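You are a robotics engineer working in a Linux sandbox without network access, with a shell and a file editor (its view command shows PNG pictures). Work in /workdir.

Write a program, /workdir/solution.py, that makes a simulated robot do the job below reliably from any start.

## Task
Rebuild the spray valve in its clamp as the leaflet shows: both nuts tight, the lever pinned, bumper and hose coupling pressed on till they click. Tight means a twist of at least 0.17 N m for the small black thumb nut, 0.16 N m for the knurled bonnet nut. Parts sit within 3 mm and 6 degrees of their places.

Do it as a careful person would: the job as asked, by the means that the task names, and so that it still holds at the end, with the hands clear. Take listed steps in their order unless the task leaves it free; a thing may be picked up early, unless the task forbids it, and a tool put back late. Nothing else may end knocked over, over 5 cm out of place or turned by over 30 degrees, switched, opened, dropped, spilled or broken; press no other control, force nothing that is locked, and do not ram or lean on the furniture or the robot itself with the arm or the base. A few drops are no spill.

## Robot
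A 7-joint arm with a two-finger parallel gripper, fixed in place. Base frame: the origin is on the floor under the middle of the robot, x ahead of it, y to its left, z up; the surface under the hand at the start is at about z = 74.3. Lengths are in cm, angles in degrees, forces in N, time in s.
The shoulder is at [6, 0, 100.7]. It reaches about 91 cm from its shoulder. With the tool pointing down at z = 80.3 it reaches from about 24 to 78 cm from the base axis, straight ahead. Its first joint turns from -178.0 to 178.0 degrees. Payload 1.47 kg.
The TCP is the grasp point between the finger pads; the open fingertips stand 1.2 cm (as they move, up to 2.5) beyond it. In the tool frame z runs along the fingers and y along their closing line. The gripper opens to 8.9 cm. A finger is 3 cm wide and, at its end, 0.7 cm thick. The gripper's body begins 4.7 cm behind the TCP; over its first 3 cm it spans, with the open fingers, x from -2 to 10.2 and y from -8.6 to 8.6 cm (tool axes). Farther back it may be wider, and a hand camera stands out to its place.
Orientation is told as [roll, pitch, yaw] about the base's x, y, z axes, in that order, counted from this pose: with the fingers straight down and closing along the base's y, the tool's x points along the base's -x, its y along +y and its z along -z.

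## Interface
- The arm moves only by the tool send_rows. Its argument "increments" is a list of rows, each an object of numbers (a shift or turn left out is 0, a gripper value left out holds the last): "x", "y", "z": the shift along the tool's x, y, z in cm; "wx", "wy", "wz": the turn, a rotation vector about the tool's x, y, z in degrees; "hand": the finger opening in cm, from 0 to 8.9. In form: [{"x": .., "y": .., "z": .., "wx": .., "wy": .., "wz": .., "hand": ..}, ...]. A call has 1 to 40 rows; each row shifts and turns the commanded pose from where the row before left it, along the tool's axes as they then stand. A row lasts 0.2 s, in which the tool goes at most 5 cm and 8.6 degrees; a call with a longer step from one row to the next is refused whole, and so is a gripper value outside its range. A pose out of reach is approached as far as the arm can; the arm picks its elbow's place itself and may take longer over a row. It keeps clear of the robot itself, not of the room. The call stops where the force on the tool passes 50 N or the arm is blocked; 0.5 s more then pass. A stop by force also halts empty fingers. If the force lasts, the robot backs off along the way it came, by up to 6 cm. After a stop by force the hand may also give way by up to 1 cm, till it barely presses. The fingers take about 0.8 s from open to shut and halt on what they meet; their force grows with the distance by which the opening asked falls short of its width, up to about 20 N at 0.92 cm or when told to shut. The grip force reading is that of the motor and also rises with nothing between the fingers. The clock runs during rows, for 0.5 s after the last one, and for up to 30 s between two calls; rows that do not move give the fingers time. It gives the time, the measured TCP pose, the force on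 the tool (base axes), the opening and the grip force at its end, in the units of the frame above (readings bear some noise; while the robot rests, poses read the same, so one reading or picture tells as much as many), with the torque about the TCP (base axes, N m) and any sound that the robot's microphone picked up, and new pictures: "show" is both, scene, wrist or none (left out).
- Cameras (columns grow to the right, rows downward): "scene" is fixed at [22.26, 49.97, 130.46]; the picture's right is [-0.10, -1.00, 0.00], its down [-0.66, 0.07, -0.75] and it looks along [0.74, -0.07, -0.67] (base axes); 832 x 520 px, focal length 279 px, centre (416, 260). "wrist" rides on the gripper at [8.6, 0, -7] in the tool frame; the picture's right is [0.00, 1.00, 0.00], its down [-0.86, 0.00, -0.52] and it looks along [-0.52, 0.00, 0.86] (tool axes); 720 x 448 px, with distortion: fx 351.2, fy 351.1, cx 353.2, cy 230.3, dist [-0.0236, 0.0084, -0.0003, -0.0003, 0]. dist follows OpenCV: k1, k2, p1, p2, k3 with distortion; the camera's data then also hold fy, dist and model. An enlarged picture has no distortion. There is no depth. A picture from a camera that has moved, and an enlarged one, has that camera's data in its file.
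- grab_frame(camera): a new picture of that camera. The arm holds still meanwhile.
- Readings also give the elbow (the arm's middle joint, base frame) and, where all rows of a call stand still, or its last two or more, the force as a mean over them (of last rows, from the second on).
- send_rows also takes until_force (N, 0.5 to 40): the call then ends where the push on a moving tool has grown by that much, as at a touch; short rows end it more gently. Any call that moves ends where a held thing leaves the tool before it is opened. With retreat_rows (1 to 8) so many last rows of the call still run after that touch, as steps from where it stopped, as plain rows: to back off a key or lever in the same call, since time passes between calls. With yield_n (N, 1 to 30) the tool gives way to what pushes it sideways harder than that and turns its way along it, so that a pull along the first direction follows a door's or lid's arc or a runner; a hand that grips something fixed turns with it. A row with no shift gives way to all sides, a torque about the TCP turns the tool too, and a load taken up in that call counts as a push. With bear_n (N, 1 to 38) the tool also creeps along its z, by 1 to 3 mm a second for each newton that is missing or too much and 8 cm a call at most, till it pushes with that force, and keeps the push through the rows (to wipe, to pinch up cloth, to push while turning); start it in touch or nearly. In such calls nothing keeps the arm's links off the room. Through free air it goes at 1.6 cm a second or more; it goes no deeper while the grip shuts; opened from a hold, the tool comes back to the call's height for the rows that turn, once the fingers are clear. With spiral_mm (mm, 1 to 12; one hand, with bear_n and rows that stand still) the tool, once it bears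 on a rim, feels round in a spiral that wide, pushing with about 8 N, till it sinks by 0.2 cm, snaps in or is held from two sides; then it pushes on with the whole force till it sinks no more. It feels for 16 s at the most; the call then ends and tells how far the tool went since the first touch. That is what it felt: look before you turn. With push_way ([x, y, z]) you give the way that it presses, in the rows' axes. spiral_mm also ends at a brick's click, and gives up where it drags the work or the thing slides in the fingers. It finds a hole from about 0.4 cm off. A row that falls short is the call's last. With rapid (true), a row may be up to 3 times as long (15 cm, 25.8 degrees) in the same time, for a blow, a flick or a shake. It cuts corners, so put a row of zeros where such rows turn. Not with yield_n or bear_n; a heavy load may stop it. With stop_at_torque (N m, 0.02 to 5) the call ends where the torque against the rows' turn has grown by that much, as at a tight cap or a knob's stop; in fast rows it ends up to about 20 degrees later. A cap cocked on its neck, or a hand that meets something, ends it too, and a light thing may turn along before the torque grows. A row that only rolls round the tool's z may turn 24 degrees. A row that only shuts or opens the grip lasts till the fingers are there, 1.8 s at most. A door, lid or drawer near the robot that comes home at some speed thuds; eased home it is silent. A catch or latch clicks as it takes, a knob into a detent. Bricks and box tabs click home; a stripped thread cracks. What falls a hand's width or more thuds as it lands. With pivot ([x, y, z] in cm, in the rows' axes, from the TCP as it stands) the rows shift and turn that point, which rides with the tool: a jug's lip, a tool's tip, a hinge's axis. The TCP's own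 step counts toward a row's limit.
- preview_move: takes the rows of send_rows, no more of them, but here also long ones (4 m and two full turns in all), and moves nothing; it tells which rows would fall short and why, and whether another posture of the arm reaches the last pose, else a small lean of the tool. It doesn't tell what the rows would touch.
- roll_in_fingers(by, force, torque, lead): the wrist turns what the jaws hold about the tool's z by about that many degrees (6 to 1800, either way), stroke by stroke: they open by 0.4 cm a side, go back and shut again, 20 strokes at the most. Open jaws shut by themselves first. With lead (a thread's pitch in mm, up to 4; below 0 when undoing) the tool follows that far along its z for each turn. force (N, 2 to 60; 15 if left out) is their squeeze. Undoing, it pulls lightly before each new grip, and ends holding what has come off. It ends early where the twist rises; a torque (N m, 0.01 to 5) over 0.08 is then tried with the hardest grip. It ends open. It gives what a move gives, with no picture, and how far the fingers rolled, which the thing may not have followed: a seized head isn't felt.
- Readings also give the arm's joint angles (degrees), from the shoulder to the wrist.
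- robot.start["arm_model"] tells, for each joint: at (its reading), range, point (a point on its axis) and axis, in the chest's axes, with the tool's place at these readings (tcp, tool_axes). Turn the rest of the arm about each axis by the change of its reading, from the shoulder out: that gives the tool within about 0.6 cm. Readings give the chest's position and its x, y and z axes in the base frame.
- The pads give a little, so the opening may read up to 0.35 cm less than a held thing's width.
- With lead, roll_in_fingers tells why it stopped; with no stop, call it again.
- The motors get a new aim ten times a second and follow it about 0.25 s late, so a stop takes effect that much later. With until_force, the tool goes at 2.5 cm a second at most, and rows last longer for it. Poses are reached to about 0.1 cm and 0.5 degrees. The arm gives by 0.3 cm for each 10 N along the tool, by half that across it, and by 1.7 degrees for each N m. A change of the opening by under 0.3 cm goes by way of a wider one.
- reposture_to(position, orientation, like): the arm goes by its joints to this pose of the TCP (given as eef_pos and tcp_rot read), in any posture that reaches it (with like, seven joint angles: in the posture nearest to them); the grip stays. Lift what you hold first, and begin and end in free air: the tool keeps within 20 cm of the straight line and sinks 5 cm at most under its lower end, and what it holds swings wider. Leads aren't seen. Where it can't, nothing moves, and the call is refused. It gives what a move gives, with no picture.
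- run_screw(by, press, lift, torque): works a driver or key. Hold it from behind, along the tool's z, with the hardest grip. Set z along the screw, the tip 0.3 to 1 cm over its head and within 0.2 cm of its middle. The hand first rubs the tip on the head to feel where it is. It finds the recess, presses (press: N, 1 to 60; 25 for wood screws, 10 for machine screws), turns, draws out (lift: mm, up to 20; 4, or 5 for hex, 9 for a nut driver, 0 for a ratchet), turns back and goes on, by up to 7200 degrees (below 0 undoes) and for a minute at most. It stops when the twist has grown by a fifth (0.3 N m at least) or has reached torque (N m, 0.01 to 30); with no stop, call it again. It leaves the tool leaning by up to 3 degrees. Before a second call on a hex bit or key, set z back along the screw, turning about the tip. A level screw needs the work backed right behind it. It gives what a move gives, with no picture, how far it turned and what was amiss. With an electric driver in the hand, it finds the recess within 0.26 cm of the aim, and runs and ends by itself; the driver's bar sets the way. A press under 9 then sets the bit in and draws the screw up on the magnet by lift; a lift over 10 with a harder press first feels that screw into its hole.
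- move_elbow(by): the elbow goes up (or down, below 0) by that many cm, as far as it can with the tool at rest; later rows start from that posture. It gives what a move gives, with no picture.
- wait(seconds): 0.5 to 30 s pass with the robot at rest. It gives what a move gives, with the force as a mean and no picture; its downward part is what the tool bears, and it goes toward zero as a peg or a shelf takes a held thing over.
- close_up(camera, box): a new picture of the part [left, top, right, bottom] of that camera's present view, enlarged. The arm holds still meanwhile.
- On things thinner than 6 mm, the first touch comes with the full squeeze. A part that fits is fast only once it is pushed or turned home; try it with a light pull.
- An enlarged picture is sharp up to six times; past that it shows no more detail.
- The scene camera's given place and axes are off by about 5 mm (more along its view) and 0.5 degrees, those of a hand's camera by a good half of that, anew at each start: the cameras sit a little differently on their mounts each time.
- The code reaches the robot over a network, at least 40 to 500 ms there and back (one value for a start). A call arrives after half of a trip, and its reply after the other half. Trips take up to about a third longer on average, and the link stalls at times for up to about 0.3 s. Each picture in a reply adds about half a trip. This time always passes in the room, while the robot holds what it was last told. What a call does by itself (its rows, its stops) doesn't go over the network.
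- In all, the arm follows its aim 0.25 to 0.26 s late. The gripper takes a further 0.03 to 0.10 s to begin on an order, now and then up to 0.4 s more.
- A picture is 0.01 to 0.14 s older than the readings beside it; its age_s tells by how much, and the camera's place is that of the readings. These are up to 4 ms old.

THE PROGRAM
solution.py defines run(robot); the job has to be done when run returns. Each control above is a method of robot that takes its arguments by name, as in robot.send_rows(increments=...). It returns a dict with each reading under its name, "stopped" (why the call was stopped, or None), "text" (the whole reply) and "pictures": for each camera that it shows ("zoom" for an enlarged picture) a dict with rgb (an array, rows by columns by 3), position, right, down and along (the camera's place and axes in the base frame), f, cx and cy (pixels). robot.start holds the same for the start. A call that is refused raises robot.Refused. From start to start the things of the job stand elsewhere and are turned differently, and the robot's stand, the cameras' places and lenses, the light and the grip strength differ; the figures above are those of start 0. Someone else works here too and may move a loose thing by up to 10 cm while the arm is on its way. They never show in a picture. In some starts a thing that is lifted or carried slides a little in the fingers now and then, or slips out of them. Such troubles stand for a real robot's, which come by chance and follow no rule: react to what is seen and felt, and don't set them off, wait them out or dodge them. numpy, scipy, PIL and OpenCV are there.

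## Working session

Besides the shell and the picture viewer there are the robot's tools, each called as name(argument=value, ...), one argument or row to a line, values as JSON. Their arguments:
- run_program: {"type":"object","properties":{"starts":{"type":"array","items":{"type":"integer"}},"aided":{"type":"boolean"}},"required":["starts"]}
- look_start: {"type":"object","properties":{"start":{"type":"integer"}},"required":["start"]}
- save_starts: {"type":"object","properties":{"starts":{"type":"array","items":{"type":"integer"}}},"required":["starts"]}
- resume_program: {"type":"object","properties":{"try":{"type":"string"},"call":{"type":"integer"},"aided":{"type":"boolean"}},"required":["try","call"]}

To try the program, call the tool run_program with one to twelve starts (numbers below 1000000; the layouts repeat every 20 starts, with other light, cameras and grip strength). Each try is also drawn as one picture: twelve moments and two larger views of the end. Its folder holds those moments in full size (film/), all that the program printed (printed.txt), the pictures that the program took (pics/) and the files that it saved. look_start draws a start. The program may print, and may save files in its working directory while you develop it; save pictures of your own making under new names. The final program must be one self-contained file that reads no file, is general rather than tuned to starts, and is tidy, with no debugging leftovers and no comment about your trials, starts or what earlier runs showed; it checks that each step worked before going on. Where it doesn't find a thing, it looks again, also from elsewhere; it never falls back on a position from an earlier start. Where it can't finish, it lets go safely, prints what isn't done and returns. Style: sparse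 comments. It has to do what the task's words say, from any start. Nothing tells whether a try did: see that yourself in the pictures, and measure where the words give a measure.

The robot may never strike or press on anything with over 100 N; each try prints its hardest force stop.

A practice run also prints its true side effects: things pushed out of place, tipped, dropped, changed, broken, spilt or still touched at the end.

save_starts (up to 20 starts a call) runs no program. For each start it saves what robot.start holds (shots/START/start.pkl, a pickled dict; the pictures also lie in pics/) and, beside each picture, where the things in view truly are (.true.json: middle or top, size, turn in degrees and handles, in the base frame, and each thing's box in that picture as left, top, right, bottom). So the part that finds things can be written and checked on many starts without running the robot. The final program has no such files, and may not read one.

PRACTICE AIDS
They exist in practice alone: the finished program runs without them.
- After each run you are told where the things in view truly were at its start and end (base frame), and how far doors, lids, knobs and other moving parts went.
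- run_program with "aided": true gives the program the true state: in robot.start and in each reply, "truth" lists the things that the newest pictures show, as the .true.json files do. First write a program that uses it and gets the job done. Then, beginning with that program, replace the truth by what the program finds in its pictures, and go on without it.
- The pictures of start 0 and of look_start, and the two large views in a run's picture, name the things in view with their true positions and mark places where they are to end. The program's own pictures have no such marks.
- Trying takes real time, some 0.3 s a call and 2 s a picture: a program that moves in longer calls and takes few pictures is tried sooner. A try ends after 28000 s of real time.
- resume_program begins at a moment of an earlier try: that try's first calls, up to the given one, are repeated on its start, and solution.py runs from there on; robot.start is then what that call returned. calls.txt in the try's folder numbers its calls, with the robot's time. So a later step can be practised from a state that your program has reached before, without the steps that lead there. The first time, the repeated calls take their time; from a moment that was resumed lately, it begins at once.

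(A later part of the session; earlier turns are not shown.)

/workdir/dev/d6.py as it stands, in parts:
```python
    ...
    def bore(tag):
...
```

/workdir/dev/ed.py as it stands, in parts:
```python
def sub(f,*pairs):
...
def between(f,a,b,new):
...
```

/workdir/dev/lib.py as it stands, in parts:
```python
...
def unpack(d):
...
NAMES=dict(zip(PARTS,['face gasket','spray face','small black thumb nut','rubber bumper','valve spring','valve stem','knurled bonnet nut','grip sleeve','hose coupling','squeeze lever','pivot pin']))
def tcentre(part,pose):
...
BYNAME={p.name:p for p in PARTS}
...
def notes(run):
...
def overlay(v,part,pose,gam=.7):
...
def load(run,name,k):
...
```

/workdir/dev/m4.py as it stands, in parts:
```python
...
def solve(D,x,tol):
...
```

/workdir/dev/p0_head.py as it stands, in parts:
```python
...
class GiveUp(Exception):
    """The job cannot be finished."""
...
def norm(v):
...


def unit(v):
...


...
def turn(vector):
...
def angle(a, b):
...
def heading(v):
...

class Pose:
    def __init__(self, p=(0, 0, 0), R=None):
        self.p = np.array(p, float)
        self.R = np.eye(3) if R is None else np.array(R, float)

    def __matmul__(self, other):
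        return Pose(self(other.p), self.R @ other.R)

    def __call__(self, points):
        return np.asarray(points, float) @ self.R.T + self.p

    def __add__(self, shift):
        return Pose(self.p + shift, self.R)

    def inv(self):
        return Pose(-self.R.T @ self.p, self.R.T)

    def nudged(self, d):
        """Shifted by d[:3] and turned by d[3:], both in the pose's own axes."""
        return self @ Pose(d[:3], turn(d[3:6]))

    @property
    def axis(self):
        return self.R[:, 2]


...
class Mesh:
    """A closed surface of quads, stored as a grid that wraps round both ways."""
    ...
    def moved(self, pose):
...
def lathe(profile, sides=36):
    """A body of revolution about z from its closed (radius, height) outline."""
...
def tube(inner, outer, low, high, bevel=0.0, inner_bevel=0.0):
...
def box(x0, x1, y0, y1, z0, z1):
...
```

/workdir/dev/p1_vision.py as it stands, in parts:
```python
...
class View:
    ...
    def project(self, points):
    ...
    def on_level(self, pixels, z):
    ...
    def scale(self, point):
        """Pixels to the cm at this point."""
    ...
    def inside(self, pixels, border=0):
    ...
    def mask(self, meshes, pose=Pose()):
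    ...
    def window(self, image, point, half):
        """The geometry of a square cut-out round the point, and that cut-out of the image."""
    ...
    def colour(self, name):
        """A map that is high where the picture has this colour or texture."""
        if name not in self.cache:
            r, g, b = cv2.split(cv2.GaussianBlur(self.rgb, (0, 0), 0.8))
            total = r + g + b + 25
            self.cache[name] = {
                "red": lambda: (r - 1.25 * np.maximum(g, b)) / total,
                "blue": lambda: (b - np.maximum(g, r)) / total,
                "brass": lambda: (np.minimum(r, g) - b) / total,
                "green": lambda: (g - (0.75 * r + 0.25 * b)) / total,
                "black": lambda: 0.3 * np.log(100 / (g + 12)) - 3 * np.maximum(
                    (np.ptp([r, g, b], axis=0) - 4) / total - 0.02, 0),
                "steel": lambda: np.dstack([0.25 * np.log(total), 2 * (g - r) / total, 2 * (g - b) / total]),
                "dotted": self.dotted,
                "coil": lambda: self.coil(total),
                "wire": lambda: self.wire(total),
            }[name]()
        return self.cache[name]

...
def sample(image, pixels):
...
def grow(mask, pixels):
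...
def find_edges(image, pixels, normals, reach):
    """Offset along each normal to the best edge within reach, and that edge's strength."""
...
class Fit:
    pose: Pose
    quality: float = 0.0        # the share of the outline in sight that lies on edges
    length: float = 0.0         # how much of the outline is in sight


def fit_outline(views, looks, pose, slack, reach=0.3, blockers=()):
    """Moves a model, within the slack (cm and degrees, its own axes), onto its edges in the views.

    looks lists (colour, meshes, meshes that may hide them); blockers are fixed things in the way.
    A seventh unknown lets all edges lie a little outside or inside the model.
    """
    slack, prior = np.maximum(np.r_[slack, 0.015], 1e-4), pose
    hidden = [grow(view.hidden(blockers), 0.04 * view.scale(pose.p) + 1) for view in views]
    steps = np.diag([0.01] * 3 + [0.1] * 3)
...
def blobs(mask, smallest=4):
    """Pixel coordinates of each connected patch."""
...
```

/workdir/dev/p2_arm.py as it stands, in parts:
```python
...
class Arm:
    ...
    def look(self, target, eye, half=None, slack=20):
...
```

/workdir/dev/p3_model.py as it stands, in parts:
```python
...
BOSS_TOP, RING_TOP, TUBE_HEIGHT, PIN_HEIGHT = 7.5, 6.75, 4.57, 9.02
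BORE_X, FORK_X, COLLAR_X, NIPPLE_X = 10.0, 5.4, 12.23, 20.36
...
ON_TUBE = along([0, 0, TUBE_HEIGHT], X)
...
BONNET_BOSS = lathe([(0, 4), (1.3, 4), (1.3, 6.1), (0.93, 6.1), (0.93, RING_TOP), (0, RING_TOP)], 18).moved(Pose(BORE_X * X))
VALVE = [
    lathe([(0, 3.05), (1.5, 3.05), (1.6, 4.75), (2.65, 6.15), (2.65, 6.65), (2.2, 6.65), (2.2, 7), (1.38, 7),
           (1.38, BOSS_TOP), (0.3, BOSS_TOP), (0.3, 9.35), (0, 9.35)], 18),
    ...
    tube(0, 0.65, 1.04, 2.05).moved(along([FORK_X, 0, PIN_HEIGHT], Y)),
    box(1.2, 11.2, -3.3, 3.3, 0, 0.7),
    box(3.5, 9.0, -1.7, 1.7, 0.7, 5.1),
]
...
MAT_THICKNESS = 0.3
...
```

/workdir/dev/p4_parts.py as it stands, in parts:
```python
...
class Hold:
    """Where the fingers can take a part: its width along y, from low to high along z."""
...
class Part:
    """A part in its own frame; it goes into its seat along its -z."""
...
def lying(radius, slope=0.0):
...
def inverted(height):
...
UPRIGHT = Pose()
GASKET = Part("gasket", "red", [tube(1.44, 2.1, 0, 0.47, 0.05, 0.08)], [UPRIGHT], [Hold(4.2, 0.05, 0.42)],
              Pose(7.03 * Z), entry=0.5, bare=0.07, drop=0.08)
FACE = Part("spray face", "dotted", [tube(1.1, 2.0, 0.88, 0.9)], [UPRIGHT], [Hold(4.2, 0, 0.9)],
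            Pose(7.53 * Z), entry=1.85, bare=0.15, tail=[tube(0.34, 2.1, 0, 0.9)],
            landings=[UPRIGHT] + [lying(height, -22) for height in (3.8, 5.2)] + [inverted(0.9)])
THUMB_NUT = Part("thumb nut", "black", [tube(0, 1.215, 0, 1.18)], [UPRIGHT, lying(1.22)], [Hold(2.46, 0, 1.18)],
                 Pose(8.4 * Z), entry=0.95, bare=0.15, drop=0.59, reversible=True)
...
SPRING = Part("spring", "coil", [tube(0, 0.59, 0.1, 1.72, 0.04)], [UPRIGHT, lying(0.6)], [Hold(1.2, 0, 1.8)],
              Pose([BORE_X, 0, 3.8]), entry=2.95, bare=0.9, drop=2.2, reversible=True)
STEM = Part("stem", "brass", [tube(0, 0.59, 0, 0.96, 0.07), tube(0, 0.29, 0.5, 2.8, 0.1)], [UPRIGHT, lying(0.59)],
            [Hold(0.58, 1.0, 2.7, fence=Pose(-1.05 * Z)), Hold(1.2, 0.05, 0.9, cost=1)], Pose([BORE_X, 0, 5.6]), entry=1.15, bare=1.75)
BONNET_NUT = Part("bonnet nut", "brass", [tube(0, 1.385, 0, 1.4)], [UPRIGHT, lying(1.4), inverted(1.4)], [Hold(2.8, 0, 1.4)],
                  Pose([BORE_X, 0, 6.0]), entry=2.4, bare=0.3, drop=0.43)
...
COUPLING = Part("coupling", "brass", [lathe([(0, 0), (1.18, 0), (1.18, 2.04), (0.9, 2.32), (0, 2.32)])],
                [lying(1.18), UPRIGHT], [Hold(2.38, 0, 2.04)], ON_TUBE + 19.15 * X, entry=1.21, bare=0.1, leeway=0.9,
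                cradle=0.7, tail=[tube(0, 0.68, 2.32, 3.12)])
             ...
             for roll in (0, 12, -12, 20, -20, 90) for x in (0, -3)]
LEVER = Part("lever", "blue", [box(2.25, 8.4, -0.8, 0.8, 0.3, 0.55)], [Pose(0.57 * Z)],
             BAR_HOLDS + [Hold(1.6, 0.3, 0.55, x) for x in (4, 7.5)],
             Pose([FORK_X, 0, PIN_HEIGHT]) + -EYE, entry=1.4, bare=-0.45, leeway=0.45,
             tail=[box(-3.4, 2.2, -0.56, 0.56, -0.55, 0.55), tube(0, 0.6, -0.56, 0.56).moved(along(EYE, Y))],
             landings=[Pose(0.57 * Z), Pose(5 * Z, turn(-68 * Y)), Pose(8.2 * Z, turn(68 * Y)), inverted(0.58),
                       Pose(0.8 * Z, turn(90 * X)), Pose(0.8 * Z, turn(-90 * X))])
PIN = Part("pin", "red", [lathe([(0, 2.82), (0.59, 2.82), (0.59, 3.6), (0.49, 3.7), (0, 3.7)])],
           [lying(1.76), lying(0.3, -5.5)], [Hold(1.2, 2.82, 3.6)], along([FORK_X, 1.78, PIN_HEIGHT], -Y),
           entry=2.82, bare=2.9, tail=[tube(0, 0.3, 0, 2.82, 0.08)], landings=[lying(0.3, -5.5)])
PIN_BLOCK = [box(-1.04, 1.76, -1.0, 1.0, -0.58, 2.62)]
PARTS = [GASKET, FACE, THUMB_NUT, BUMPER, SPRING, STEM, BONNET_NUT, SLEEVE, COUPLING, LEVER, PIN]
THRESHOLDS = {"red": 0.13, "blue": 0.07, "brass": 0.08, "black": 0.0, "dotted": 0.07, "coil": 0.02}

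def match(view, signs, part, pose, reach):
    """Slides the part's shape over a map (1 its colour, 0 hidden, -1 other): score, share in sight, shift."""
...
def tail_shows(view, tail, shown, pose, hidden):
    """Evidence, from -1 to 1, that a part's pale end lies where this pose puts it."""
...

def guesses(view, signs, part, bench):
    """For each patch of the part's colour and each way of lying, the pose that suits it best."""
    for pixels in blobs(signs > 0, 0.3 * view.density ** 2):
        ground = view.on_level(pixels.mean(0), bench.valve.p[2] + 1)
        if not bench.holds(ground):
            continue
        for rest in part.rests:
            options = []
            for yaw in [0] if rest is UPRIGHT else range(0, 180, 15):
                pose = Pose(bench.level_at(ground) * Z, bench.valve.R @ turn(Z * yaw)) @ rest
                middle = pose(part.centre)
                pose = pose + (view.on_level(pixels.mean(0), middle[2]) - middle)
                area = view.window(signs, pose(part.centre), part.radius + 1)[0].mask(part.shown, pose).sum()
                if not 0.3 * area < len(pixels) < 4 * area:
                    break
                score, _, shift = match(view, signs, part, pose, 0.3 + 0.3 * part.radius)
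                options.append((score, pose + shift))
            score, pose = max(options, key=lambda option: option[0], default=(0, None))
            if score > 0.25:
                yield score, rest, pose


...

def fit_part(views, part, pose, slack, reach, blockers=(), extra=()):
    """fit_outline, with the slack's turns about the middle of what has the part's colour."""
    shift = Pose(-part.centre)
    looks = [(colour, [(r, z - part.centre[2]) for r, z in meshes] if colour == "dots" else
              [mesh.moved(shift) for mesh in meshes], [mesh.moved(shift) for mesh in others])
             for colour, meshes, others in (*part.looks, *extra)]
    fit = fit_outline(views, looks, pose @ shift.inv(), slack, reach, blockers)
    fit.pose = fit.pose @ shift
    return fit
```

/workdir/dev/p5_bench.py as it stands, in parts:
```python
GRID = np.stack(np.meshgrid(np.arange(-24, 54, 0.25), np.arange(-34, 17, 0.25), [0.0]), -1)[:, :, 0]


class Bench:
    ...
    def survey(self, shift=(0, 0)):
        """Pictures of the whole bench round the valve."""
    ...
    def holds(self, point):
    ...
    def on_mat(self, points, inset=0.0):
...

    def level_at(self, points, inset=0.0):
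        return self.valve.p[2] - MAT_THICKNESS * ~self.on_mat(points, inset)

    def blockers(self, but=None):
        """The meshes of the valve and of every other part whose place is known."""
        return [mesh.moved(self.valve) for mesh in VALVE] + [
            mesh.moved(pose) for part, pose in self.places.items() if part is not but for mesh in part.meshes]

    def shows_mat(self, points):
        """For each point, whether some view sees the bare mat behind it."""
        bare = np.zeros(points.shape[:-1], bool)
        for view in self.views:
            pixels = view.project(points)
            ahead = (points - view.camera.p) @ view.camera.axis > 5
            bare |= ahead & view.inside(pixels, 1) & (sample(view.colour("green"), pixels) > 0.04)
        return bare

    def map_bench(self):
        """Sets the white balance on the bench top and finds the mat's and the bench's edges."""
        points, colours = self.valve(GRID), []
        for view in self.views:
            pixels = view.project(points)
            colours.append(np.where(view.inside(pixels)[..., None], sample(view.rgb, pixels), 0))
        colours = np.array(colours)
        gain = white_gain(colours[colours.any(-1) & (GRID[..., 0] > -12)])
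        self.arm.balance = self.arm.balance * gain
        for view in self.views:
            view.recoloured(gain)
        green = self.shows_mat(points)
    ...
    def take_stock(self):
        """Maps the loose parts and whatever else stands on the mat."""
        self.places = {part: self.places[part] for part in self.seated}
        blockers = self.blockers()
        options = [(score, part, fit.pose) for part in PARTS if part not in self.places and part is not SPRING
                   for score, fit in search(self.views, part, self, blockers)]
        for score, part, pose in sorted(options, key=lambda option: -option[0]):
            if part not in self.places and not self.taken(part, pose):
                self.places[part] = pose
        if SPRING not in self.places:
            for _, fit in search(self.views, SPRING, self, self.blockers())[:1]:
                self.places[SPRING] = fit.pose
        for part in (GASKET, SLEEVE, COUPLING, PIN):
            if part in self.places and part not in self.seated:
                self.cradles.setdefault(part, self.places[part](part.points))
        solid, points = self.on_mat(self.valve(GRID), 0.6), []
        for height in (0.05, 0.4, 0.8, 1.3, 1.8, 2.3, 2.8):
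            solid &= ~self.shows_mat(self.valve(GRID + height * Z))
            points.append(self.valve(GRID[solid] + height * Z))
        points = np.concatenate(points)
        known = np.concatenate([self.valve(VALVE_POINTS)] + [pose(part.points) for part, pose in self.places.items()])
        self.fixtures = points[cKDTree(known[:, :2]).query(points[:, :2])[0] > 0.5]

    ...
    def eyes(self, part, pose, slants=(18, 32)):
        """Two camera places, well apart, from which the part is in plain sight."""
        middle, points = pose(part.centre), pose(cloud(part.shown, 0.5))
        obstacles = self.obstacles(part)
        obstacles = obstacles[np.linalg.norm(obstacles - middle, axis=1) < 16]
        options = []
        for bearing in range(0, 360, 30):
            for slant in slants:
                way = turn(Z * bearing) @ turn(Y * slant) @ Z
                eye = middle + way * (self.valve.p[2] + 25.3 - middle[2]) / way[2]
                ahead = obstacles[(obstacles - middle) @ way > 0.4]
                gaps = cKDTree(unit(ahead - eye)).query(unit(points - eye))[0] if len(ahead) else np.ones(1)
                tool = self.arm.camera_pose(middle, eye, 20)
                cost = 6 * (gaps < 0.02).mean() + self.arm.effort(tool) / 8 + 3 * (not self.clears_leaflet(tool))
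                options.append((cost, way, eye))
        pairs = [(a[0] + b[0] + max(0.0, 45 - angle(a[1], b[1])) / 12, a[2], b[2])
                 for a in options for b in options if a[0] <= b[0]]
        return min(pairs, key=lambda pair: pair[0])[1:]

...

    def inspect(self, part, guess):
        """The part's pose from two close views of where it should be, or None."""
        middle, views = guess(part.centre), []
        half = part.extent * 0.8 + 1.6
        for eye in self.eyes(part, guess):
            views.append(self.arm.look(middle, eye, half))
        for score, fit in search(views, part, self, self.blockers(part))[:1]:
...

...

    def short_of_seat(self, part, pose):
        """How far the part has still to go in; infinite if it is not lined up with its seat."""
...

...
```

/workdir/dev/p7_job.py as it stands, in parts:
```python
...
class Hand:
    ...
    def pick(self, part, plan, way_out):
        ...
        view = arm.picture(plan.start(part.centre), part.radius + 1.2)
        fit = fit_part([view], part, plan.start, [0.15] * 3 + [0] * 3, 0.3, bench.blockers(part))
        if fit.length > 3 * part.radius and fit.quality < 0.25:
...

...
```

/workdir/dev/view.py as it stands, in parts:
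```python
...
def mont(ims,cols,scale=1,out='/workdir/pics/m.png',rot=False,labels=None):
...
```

View /workdir/pics/m.png

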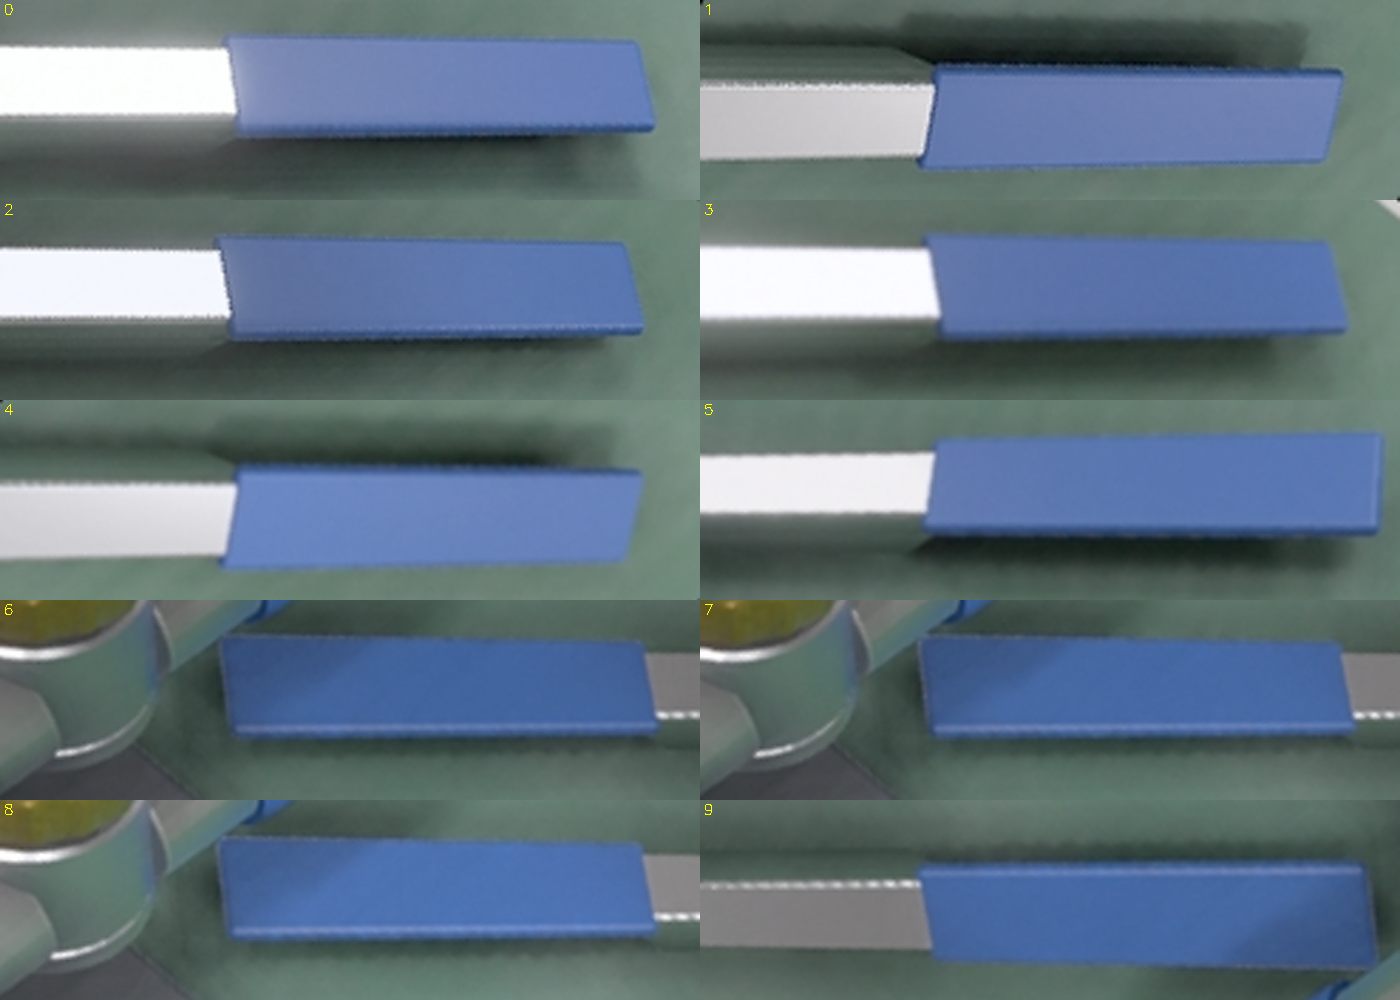

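```bash
cd /workdir/dev; mkdir -p bak1; cp p[0-9]_*.py dbg.py bak1/; cat > e1.py <<'E'
from ed import *
sub('p0_head.py',
('''    @property
    def axis(self):''','''    def turned(self, point, vector):
        """Turned about one of its own points."""
        return self @ Pose(point, turn(vector)) @ Pose(-point)

    @property
    def axis(self):'''),
('''class Pose:
''','''def first(option):
    return option[0]


class Pose:
'''))
sub('p1_vision.py',
('''                "steel": lambda''','''                "white": lambda: 0.3 * np.log((np.minimum(r, b) + 12) / 140) - np.ptp([r, g, b], axis=0) / total,
                "steel": lambda'''))
sub('p3_model.py',
('''    box(1.2, 11.2, -3.3, 3.3, 0, 0.7),
''','''    PLATE,
'''),
('''VALVE = [
''','''PLATE = box(1.2, 11.2, -3.3, 3.3, 0, 0.7)
SCREWS = [tube(0, 0.42, 0.7, 0.9).moved(Pose([x, y, 0])) for x in (2.1, 10.3) for y in (-2.4, 2.4)]
BRASS = [lathe([(0, 7), (1.38, 7), (1.38, BOSS_TOP), (0.3, BOSS_TOP), (0.3, 9.35), (0, 9.35)], 18),
         tube(0, 0.93, 6.1, RING_TOP).moved(Pose(BORE_X * X)), tube(0, 0.64, 19.15, NIPPLE_X).moved(ON_TUBE)]
VALVE = [
'''))
sub('p4_parts.py',
('''[UPRIGHT], [Hold(4.2, 0.05, 0.42)],
              Pose(7.03 * Z), entry=0.5, bare=0.07, drop=0.08)''','''[UPRIGHT, lying(2.1)],
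              [Hold(4.2, 0.05, 0.42)], Pose(7.03 * Z), entry=0.5, bare=0.07, drop=0.08, reversible=True,
              landings=[UPRIGHT])'''),
('''THUMB_NUT = Part(''','''PLAIN_FACE = replace(FACE, colour="white", shown=FACE.tail, tail=[], rests=[inverted(0.9), UPRIGHT, lying(2.1)])
THUMB_NUT = Part('''),
('''[UPRIGHT, lying(0.59)],
''','''[UPRIGHT, lying(0.63, 9)],
'''),
('''0.3, 0.55)], [Pose(0.57 * Z)],
''','''0.3, 0.55)], LEVER_RESTS,
'''),
('''LEVER = Part(''','''LEVER_RESTS = [Pose(0.57 * Z), inverted(0.58), Pose(0.7 * Z, turn(78 * X)), Pose(0.7 * Z, turn(-78 * X))]
LEVER = Part('''),
('''landings=[Pose(0.57 * Z), Pose(5 * Z, turn(-68 * Y)), Pose(8.2 * Z, turn(68 * Y)), inverted(0.58),
                       Pose(0.8 * Z, turn(90 * X)), Pose(0.8 * Z, turn(-90 * X))])''',
'''landings=[LEVER_RESTS[0], Pose(5 * Z, turn(-68 * Y)), Pose(8.2 * Z, turn(68 * Y)), *LEVER_RESTS[:0:-1]])'''),
('''[lying(1.76), lying(0.3, -5.5)], [Hold''','''[lying(1.76), lying(0.3, -5.5), inverted(3.7)], [Hold'''),
('"dotted": 0.07, "coil": 0.02}','"white": 0.0, "dotted": 0.07, "coil": 0.02}'),
)
between('p4_parts.py','def guesses(','def fit_part(','''def end_shows(view, part, pose):
    """Evidence, from -1 to 1, that the bonnet nut's mouth or the face's dots are where this pose puts them."""
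    ring = np.array([turn(Z * bearing) @ X for bearing in range(0, 360, 10)])
    points, outward = (1.03 * ring, -pose.axis) if part is BONNET_NUT else (1.55 * ring + 0.9 * Z, pose.axis)
    facing, pixels = unit(view.camera.p - pose(points[0])) @ outward, view.project(pose(points))
    if facing < 0.2 or not view.inside(pixels).all():
        return 0.0
    if part is BONNET_NUT:
        normals = unit(pixels - pixels.mean(0))
        marked = find_edges(view.colour("steel"), pixels, normals, max(0.06 * view.scale(pose.p), 1.5))[1] > 0.035
    else:
        marked = sample(view.colour("dotted"), pixels) > THRESHOLDS["dotted"]
    return 2 * float(marked.mean()) - 1


class Search:
    """Looks for one part in some views."""

    def __init__(self, views, part, bench):
        self.views, self.part, self.bench = views, part, bench
        alike = bench.screens(part, np.inf)
        self.coloured = [(view.colour(part.colour) > THRESHOLDS[part.colour])
                         > grow(view.hidden(alike), 0.25 * view.density) for view in views]
        self.levels = {}

    def sight(self, pose):
        """What may hide the part at that height: the meshes, their masks and the maps for match."""
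        level = max(0, round(pose(self.part.centre)[2] - self.bench.valve.p[2] - 0.8))
        if level not in self.levels:
            screens = self.bench.screens(self.part, level)
            hidden = [grow(view.hidden(screens), 0.25 * view.density) for view in self.views]
            signs = [np.float32(np.where(coloured, 1, covered - 1.0)) for coloured, covered in zip(self.coloured, hidden)]
            self.levels[level] = screens, hidden, signs
        return self.levels[level]

    def heights(self, k, ray, patches):
        """The heights, well over the bench, at which this ray of view k meets that of a patch in another view."""
        eye, found = self.views[k].camera.p, []
        for other, _, crossing in patches:
            if other != k and angle(ray, crossing) > 12:
                way, base = np.c_[ray, -crossing], self.views[other].camera.p - eye
                lengths = np.linalg.lstsq(way, base, rcond=None)[0]
                z = (eye + lengths[0] * ray)[2]
                if norm(way @ lengths - base) < 0.3 + 0.3 * self.part.radius and 1.5 < z - self.bench.valve.p[2] < 13:
                    found += [z] * all(abs(z - known) > 1 for known in found)
        return found

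    def guesses(self, anyhow):
        """For each patch of the part's colour and each way of lying, the pose that suits it best."""
        part, bench = self.part, self.bench
        patches = [(k, pixels, view.ray(pixels.mean(0))) for k, view in enumerate(self.views)
                   for pixels in blobs(self.coloured[k], 0.3 * view.density ** 2)]
        for k, pixels, ray in patches:
            view = self.views[k]
            ground = view.on_level(pixels.mean(0), bench.valve.p[2] + 1)
            for rest, z in product(part.rests, [None] + (self.heights(k, ray, patches) if anyhow else [])):
                middle = view.on_level(pixels.mean(0), z or bench.level_at(ground) + rest(part.centre)[2])
                round_about = abs(rest.axis[2]) > 0.99 and part is not LEVER
                options = []
                for yaw in range(0, 1 if round_about else 360 if part is STEM else 180, 15):
                    R = bench.valve.R @ turn(Z * yaw) @ rest.R
                    pose = Pose(middle - R @ part.centre, R)
                    area = view.window(self.sight(pose)[2][k], middle, part.radius + 1)[0].mask(part.shown, pose).sum()
                    if not bench.holds(middle) or not 0.25 * area < len(pixels) < 4 * area:
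                        break
                    score, _, shift = match(view, self.sight(pose)[2][k], part, pose, 0.3 + 0.3 * part.radius)
                    options.append((score, pose + shift))
                score, pose = max(options, key=first, default=(0, None))
                if score > 0.25:
                    yield score, 0.1 * (rest is not part.rests[0] or z is not None), pose

    def slide(self, pose):
        """How well the part's shape matches in all views near this pose, and where it does so."""
        part = self.part
        scores, seen, shifts = map(np.array, zip(*(match(view, signs, part, pose, 0.3 + 0.2 * part.radius)
                                                   for view, signs in zip(self.views, self.sight(pose)[2]))))
        scores, H, pull = np.maximum(scores, 0), np.diag([1e-3, 1e-3, 0.04]), np.zeros(3)
        for view, weight, shift in zip(self.views, scores * seen, shifts):
            ray = unit(pose(part.centre) + shift - view.camera.p)
            H, pull = H + weight * (np.eye(3) - np.outer(ray, ray)), pull + weight * (shift - ray * (ray @ shift))
        return scores @ seen / (seen @ seen + 0.15), pose + np.linalg.solve(H, pull)

    def tumble(self, pose):
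        """Like slide, but it also turns the part, step by step."""
        best, axes = self.slide(pose), np.eye(3)[:2 + (self.part is LEVER)]
        for step in (24, 24, 16, 12, 8, 4):
            turns = [best[1].turned(self.part.centre, step * axis) for axis in (*axes, *-axes, 0 * Z)]
            best = max(map(self.slide, turns), key=first)
        return best

    def refine(self, pose):
        part = self.part
        showing = [view for view in self.views if view.inside(view.project(pose(part.centre)))]
        return fit_part(showing, part, pose, [0.3, 0.3, 0.3, 6, 6, 6 * (part is LEVER)], 0.3, self.sight(pose)[0])

    def way_round(self, pose):
        """Evidence that the part lies so and not the other way round."""
        part, points = self.part, pose(self.part.points)
        if not part.tail:
            return sum(end_shows(view, part, pose) for view in self.views)
        gap = (points[:, 2] - self.bench.level_at(points, 0.5) * 0 - self.bench.valve.p[2]).min()
        in_block = part is PIN and 0.8 < gap < 1.6 and abs(pose.axis[2]) < 0.25
        tail, pose = (PIN_BLOCK, lay(part, pose, PIN.rests[0])) if in_block else (part.tail, pose)
        shows = sum(tail_shows(view, tail, part.shown, pose, hidden) for view, hidden in zip(self.views, self.sight(pose)[1]))
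        return shows - (0 if in_block else 2 * min(0.6, max(0.0, gap - 0.25, -gap - 0.45)))

    def judge(self, score, pose):
        part, fit = self.part, self.refine(pose)
        if part in (PLAIN_FACE, BONNET_NUT, COUPLING, LEVER, PIN):
            ways = [fit.pose.turned(part.centre, 180 * axis) for axis in (0 * X, X, Y, Z)[:4 if part is LEVER else 2]]
            shows, way = max(((self.way_round(way), way) for way in ways), key=first)
            fit = fit if way is ways[0] else self.refine(way)
            score += (0.2 * np.tanh(shows) - 0.1) * bool(part.tail)
        return (score + fit.quality * min(1.0, fit.length / (5 * part.radius))) / 2, fit

    def fits(self, anyhow=False, hints=()):
        """Where the part may be, as (score, fit), the likeliest first; anyhow includes leaning or up on something."""
        tried, found, k = [], [], 0 if self.part is LEVER else 2
        for _, doubt, pose in sorted([(1, 0.1, hint) for hint in hints] + list(self.guesses(anyhow)), key=first)[::-1]:
            middle = pose(self.part.centre)
            if not any(norm(middle - other(self.part.centre)) < 0.5 and pose.R[:, k] @ other.R[:, k] > 0.98
                       and abs(pose.axis @ other.axis) > 0.9 for other in tried):
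                tried.append(pose)
                score, pose = self.slide(pose)
                found.append((score - doubt, pose))
        found = sorted([option for option in found if option[0] > 0.15], key=first)[:-7:-1]
        fits = [self.judge(*option) for option in found]
        if anyhow and not any(fit.quality > 0.75 and score > 0.7 for score, fit in fits):
            fits += [self.judge(score - 0.12, pose) for score, pose in (self.tumble(pose) for _, pose in found[:3])]
        return sorted(fits, key=first)[::-1]


def lay(part, pose, rest):
    """The pose turned about the part's middle into this way of lying, with the same heading."""
    k = 0 if part is LEVER else 2
    R = turn(Z * (heading(pose.R[:, k]) - heading(rest.R[:, k]))) @ rest.R
    return Pose(pose(part.centre) - R @ part.centre, R)


''')
sub('p4_parts.py',(" - self.bench.level_at(points, 0.5) * 0",""))
sub('p4_parts.py',('''    fit.pose = fit.pose @ shift
    return fit''','''    return replace(fit, pose=fit.pose @ shift, guise=part)'''),
('''blockers=(), extra=()):''','blockers=()):'),('in (*part.looks, *extra)]','in part.looks]'))
sub('p1_vision.py',('''is in sight


def fit_outline''','''is in sight
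    guise: object = None        # the model that was fitted


def fit_outline'''))
between('p5_bench.py','    def level_at(','    def shows_mat(','''    def level_at(self, points, inset=0.0):
        """The height of the bench, the mat or the clamp's plate under each point."""
        q, low, high = self.valve.inv()(points), PLATE.points.min(0), PLATE.points.max(0)
        on_plate = ((q > low + inset) & (q < high - inset))[..., :2].all(-1)
        return self.valve.p[2] - MAT_THICKNESS * ~self.on_mat(points, inset) + high[2] * on_plate

    def screens(self, part, height):
        """The meshes of the known things that look like the part or stand higher than this."""
        things = [(mesh.moved(self.valve), colour) for meshes, colour in ((VALVE + SCREWS, None), (BRASS, "brass"))
                  for mesh in meshes if mesh is not PLATE or part is THUMB_NUT]
        things += [(mesh.moved(pose), other.colour if mesh in other.shown else None)
                   for other, pose in self.places.items() if other.name != part.name for mesh in other.meshes]
        z, screens = self.valve.p[2] + height + 0.8, []
        for mesh, colour in things:
            if colour == part.colour or part.colour not in ("red", "blue", "brass", "dotted"):
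                screens.append(mesh)
            elif mesh.points[:, 2].max() > z:
                screens.append(Mesh(np.maximum(mesh.grid, [-np.inf, -np.inf, z])))
        return screens

    def search(self, views, part, hints=()):
        """Where the part may be, however it lies, as (score, fit), the likeliest first."""
        fits = Search(views, part, self).fits(True, hints)
        if part is FACE and not any(score > SURE for score, _ in fits):
            fits += Search(views, PLAIN_FACE, self).fits(True, hints)
        return sorted(fits, key=first)[::-1]

''')
sub('p5_bench.py',('''        blockers = self.blockers()
''',''),('search(self.views, part, self, blockers)]','Search(self.views, part, self).fits()]'),
('search(self.views, SPRING, self, self.blockers())[:1]','Search(self.views, SPRING, self).fits()[:1]'),
('''[0.0]), -1)[:, :, 0]
''','''[0.0]), -1)[:, :, 0]
SURE, LIKELY = 0.65, 0.45
'''))
between('p5_bench.py','    def inspect(','    def short_of_seat(','''    def inspect(self, part, guess, slants=(18, 32)):
        """The part's score and pose from two close views of where it should be."""
        middle, half = guess(part.centre), part.extent * 0.8 + 1.6
        views = [self.arm.look(middle, eye, half) for eye in self.eyes(part, guess, slants)]
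        for score, fit in self.search(views, part, [guess])[:1]:
            return score, self.laid_flat(views, fit).pose
        return 0.0, None

    def laid_flat(self, views, fit):
        """The fit with the part flat on the bench, unless the views speak against that."""
        part, middle, fits = fit.guise, fit.pose(fit.guise.centre), []
        rest = min(part.rests, key=lambda rest: norm(lay(part, fit.pose, rest).axis - fit.pose.axis)
                   + abs(self.level_at(middle) + rest(part.centre)[2] - middle[2]) / 3)
        pose, upward = lay(part, fit.pose, rest), rest.R[2] ** 2
        slack = np.r_[0.3 - 0.295 * upward, 8 * upward * [1, 1, part is LEVER]]
        screens = self.screens(part, middle[2] - self.valve.p[2] - 0.8)
        for level in np.unique(self.level_at(fit.pose(part.points))):
            fits.append(fit_part(views, part, pose + Z * (level + rest(part.centre)[2] - middle[2]), slack, 0.3, screens))
        best = max(fits, key=lambda option: option.quality)
        alike = abs(best.pose(part.centre) - middle)[2] + part.radius * norm(best.pose.axis - fit.pose.axis) / 2 < 0.25
        return best if best.quality > fit.quality - (0.2 if alike else 0.08) else fit

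    def leads(self, part):
        """Places at which to look for the part, from ever wider searches."""
        last = self.places.pop(part, None)
        if last is not None:
            yield last
            middle = last(part.centre)
            self.views = [self.arm.look(middle, eye + 4 * Z, slack=8) for eye in self.eyes(part, last)]
        for shift in (None, (0, 0), (4, 3), (-4, -3)):
            if shift:
                self.survey(shift)
                self.places.pop(part, None)
            middles = []
            for _, fit in self.search(self.views, part):
                if len(middles) < 3 and all(norm(fit.pose(part.centre) - middle) > 2 for middle in middles):
                    middles.append(fit.pose(part.centre))
                    yield fit.pose

    def locate(self, part):
        best = (LIKELY, None)
        for guess in self.leads(part):
            found = self.inspect(part, guess)
            if LIKELY - 0.1 < found[0] < SURE:
                found = max(found, self.inspect(part, found[1], (26, 42)), key=first)
            best = max(best, found, key=first)
            if best[0] > SURE:
                break
        if best[1] is None:
            raise GiveUp(f"the {part.name} was not found")
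        self.places[part] = best[1]
        return best[1]

    def spring_in_bore(self):
        """Seen from above, the spring's turns ripple the smooth floor of the bore."""
        middle, radii = self.valve([BORE_X, 0, 5.6]), np.arange(0.19, 0.52, 0.01)
        view = self.arm.look(middle, middle + 19.7 * Z, 1.5)
        spokes = np.array([turn(Z * bearing) @ X for bearing in range(0, 360, 5)])
        grey = cv2.GaussianBlur(view.rgb.sum(2), (0, 0), 1.5)
        grey = np.log(sample(grey, view.project(middle + radii[:, None, None] * spokes)) + 25)
        return abs(grey - cv2.blur(grey, (1, 11)))[5:-5].mean() > 0.03

    def at_seat(self, part):
        """The part's pose if it is in its seat or partly in it, else None."""
        seat = self.valve @ part.seat
        if part is SPRING:
            return seat if self.spring_in_bore() else None
        middle = seat(part.centre + part.entry / 2 * Z)
        views = [self.arm.look(middle, eye, part.radius + part.entry / 2 + 1)
                 for eye in self.eyes(part, seat, (40,) if part is STEM else (20, 36))]
        screens = [mesh.moved(self.places[other]) for other in self.seated if other.colour == part.colour
                   for mesh in other.shown]
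        screens += [mesh.moved(self.valve) for mesh in {STEM: [BONNET_BOSS], COUPLING: BRASS[2:]}.get(part, [])]
        best = Fit(None, 0.3)
        for short in np.arange(0, part.entry + 0.3, 0.5):
            fit = fit_part(views, part, seat @ Pose(short * Z), [0.2, 0.2, 0.3, 5, 5, 2 * (part is LEVER)], 0.4, screens)
            if fit.quality > best.quality + 0.03 and fit.length > 2:
                best = fit
        return best.pose

''')
sub('p7_job.py',('bench.blockers(part))','bench.screens(part, plan.start(part.centre)[2] - arm.level))'))
for f in ('p3_model.py','p5_bench.py','p6_grasp.py'):
    s=open(f).read().replace('key=lambda option: option[0]','key=first').replace('key=lambda pair: pair[0]','key=first'); open(f,'w').write(s)
E
python3 e1.py
cat > t19.py <<'E'
# rerun inspect on the stored close views
from lib import *
from multiprocessing import Pool
import time
cv2.setNumThreads(1)
def run(r):
    out=[];seen=set()
    for n in notes(r):
        if n['tag']!='laid_flat' or n['n'] in seen: continue
        seen.add(n['n']); part=BYNAME[n['part']]
        if len(sys.argv)>2 and not part.name.startswith(sys.argv[2]): continue
        f=[x for x in sorted(glob.glob(f'/workdir/runs/{r}/state_*.pkl'),key=lambda s:int(s.split('state_')[1].split('_')[0])) if int(x.split('state_')[1].split('_')[0])<=n['n']]
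        if not f: continue
        b=load(r,f[-1].split('_')[-1][:-4],int(r.split('start')[1])); b.places.pop(part,None)
        views=[unpack(v) for v in n['views']]; t0=time.time(); r2=b.search(views,part); t=n['truth'].get(NAMES[part])
        if not r2: out.append((part.name,r[4:],n['n'],0,0,9,0,0,0)); continue
        s,fit=r2[0]; fit=b.laid_flat(views,fit)
        out.append((part.name,r[4:],n['n'],s,fit.quality,norm(t['centre']-tcentre(part,fit.pose)-[0,0,.14]) if t else -1,angle(fit.pose.axis,Z),t and t.get('tilt'),time.time()-t0))
    return out
rs=[d.split('/')[-1] for d in glob.glob('/workdir/runs/'+sys.argv[1])]
res=sum(Pool(2).map(run,rs),[])
for p in PARTS:
    q=[x for x in res if x[0]==p.name]
    if q: print(p.name,'t%.1f'%np.mean([x[8] for x in q]),' '.join('%.2f'%x[3] for x in q))
    for x in q:
        if x[3]<.65 or x[5]>.3 or min(abs(x[6]-(x[7] or 0)),abs(90-abs(x[6]-(x[7] or 0))))>4: print('    ',x[1],x[2],'s%.2f q%.2f err %.2f tilt %.0f/%s'%x[3:8])
E
export OPENBLAS_NUM_THREADS=1; time python3 t19.py '028_*'
```

```text
gasket t4.0 0.69 0.85 0.79 0.77 0.87 0.84 0.79
spray face t1.7 0.92 0.73 0.66 0.71 0.79 0.80
thumb nut t6.8 0.77 0.82 0.75 0.84 0.85 0.80
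bumper t6.4 0.87 0.76 0.89 0.78 0.85 0.78
spring t8.2 0.69 0.77 0.78 0.67 0.68 0.76
stem t8.5 0.79 0.72 0.76 0.71 0.71 0.80 0.74 0.79 0.79 0.76 0.78 0.79 0.81 0.73 0.80 0.77 0.79 0.77 0.76 0.73 0.80 0.79 0.76 0.79 0.80 0.74 0.79 0.78
bonnet nut t11.0 0.69 0.71 0.67 0.62 0.60
     start12 285 s0.62 q0.51 err 0.13 tilt 18/0
     start6 262 s0.60 q0.50 err 0.10 tilt 0/0
sleeve t10.8 0.77 0.73 0.77 0.75 0.81
coupling t8.5 0.68 0.73 0.74 0.66 0.68 0.69
lever t5.2 0.88 0.76 0.80 0.75 0.74 0.71 0.70 0.72 0.71 0.76 0.59 0.72 0.72 0.88 0.87 0.86 0.88 0.87 0.88 0.87 0.77 0.55 0.65 0.47
     start9 438 s0.76 q0.89 err 0.72 tilt 176/0
     start9 449 s0.80 q0.88 err 0.07 tilt 8/0
     start9 459 s0.75 q0.84 err 0.67 tilt 176/0
     start9 498 s0.71 q0.95 err 1.03 tilt 171/180
     start9 517 s0.70 q0.67 err 0.15 tilt 174/180
     start9 530 s0.72 q0.71 err 0.17 tilt 175/180
     start9 543 s0.71 q0.82 err 0.16 tilt 175/180
     start9 556 s0.76 q0.79 err 0.15 tilt 174/180
     start9 569 s0.59 q0.83 err 0.13 tilt 180/180
     start6 631 s0.55 q0.89 err 14.99 tilt 36/1
     start6 777 s0.47 q0.43 err 16.09 tilt 180/1
pin t6.1 0.66 0.65 0.59
     start6 486 s0.59 q0.62 err 0.13 tilt 90/90
real	7m45.402s
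user	10m50.569s
sys	0m34.093s
```

```bash
cd /workdir/dev; export OPENBLAS_NUM_THREADS=1; cat > t20.py <<'E'
# t20 run:n ... : show the search on stored close views
from lib import *
import time
ims=[]
for a in sys.argv[1:]:
    r,k=a.split(':'); n=[n for n in notes(r) if n['tag'] in('laid_flat','inspect') and n['n']==int(k)][0]; part=BYNAME[n['part']]
    f=[x for x in sorted(glob.glob(f'/workdir/runs/{r}/state_*.pkl'),key=lambda s:int(s.split('state_')[1].split('_')[0])) if int(x.split('state_')[1].split('_')[0])<=n['n']]
    b=load(r,f[-1].split('_')[-1][:-4],int(r.split('start')[1])); b.places.pop(part,None)
    views=[unpack(v) for v in n['views']]; t=n['truth'].get(NAMES[part]); res=b.search(views,part)
    print(a,'true',t and (b.valve.inv()(t['centre']).round(2),t['tilt']))
    for s,f in res[:4]: print('   s%.2f q%.2f L%.0f'%(s,f.quality,f.length),b.valve.inv()(tcentre(part,f.pose)).round(2),(f.pose.axis@b.valve.R).round(2))
    fit=b.laid_flat(views,res[0][1]); print('   flat q%.2f'%fit.quality,b.valve.inv()(tcentre(part,fit.pose)).round(2),(fit.pose.axis@b.valve.R).round(2))
    for v in views: ims.append(overlay(v,fit.guise,fit.pose))
mont(ims,4,.55)
E
python3 -m cProfile -o pr.out t20.py 028_start9:438 028_start9:498 028_start9:530 028_start12:285; python3 -c "
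import pstats;pstats.Stats('pr.out').sort_stats('tottime').print_stats(8)" | tail -14 | cut -c1-150
```

```text
028_start9:438 true (array([36.41, -0.26,  0.43]), 0)
   s0.76 q0.89 L29 [36.44 -0.11  0.99] [-0.06 -0.02 -1.  ]
   s0.67 q0.87 L28 [36.38 -0.14  0.18] [0.05 0.02 1.  ]
   s0.67 q0.87 L28 [36.38 -0.14  0.18] [0.05 0.02 1.  ]
   s0.40 q0.46 L28 [36.58 -0.06  0.88] [-0.46 -0.68  0.57]
   flat q0.89 [36.44 -0.11  0.99] [-0.06 -0.02 -1.  ]
028_start9:498 true (array([ 9.05, 10.13,  0.73]), 180)
   s0.71 q0.95 L12 [ 8.48 10.64 -0.1 ] [ 0.15 -0.   -0.99]
   s0.61 q0.86 L12 [9.21 9.6  1.27] [ 0.1  -0.13 -0.99]
   s0.55 q0.79 L14 [ 9.42 10.27  0.97] [ 0.83 -0.55 -0.07]
   s0.54 q0.80 L13 [ 9.16 10.3   0.72] [ 0.8  -0.59 -0.06]
   flat q0.95 [ 8.48 10.64 -0.1 ] [ 0.15 -0.   -0.99]
028_start9:530 true (array([ 9.05, 10.13,  0.73]), 180)
   s0.72 q0.71 L29 [ 8.94 10.27  0.59] [ 0.08 -0.05 -1.  ]
   s0.68 q0.64 L29 [ 8.94 10.26  0.59] [ 0.08 -0.05 -1.  ]
   s0.66 q0.72 L29 [ 8.95 10.27  0.59] [ 0.08 -0.05 -1.  ]
   s0.62 q0.60 L29 [ 8.94 10.27  0.59] [ 0.08 -0.05 -0.99]
   flat q0.71 [ 8.94 10.27  0.59] [ 0.08 -0.05 -1.  ]
028_start12:285 true (array([ -1.47, -24.6 ,   0.54]), 0)
   s0.62 q0.51 L27 [ -1.4  -24.5    0.43] [-0.08  0.29  0.95]
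   s0.59 q0.39 L27 [ -1.39 -24.53   0.38] [ 0.01 -0.    1.  ]
   s0.56 q0.40 L27 [ -1.39 -24.53   0.37] [-0.01  0.05  1.  ]
   s0.56 q0.37 L27 [ -1.39 -24.53   0.4 ] [0.64 0.63 0.44]
   flat q0.51 [ -1.4  -24.5    0.43] [-0.08  0.29  0.95]
   Ordered by: internal time
   List reduced from 2797 to 8 due to restriction <8>

   ncalls  tottime  percall  cumtime  percall filename:lineno(function)
     1782   18.928    0.011   18.928    0.011 {matchTemplate}
     2737    0.571    0.000    0.571    0.000 {dilate}
      385    0.525    0.001    0.525    0.001 {built-in method _pickle.load}
       13    0.480    0.037    0.480    0.037 {method 'encode' of 'ImagingEncoder' objects}
     1231    0.458    0.000    0.458    0.000 {warpAffine}
     2673    0.450    0.000    0.590    0.000 /workdir/dev/p4_parts.py:102(<genexpr>)
    26820    0.370    0.000    0.370    0.000 {method 'reduce' of 'numpy.ufunc' objects}
   114541    0.352    0.000    0.352    0.000 {fillConvexPoly}
```

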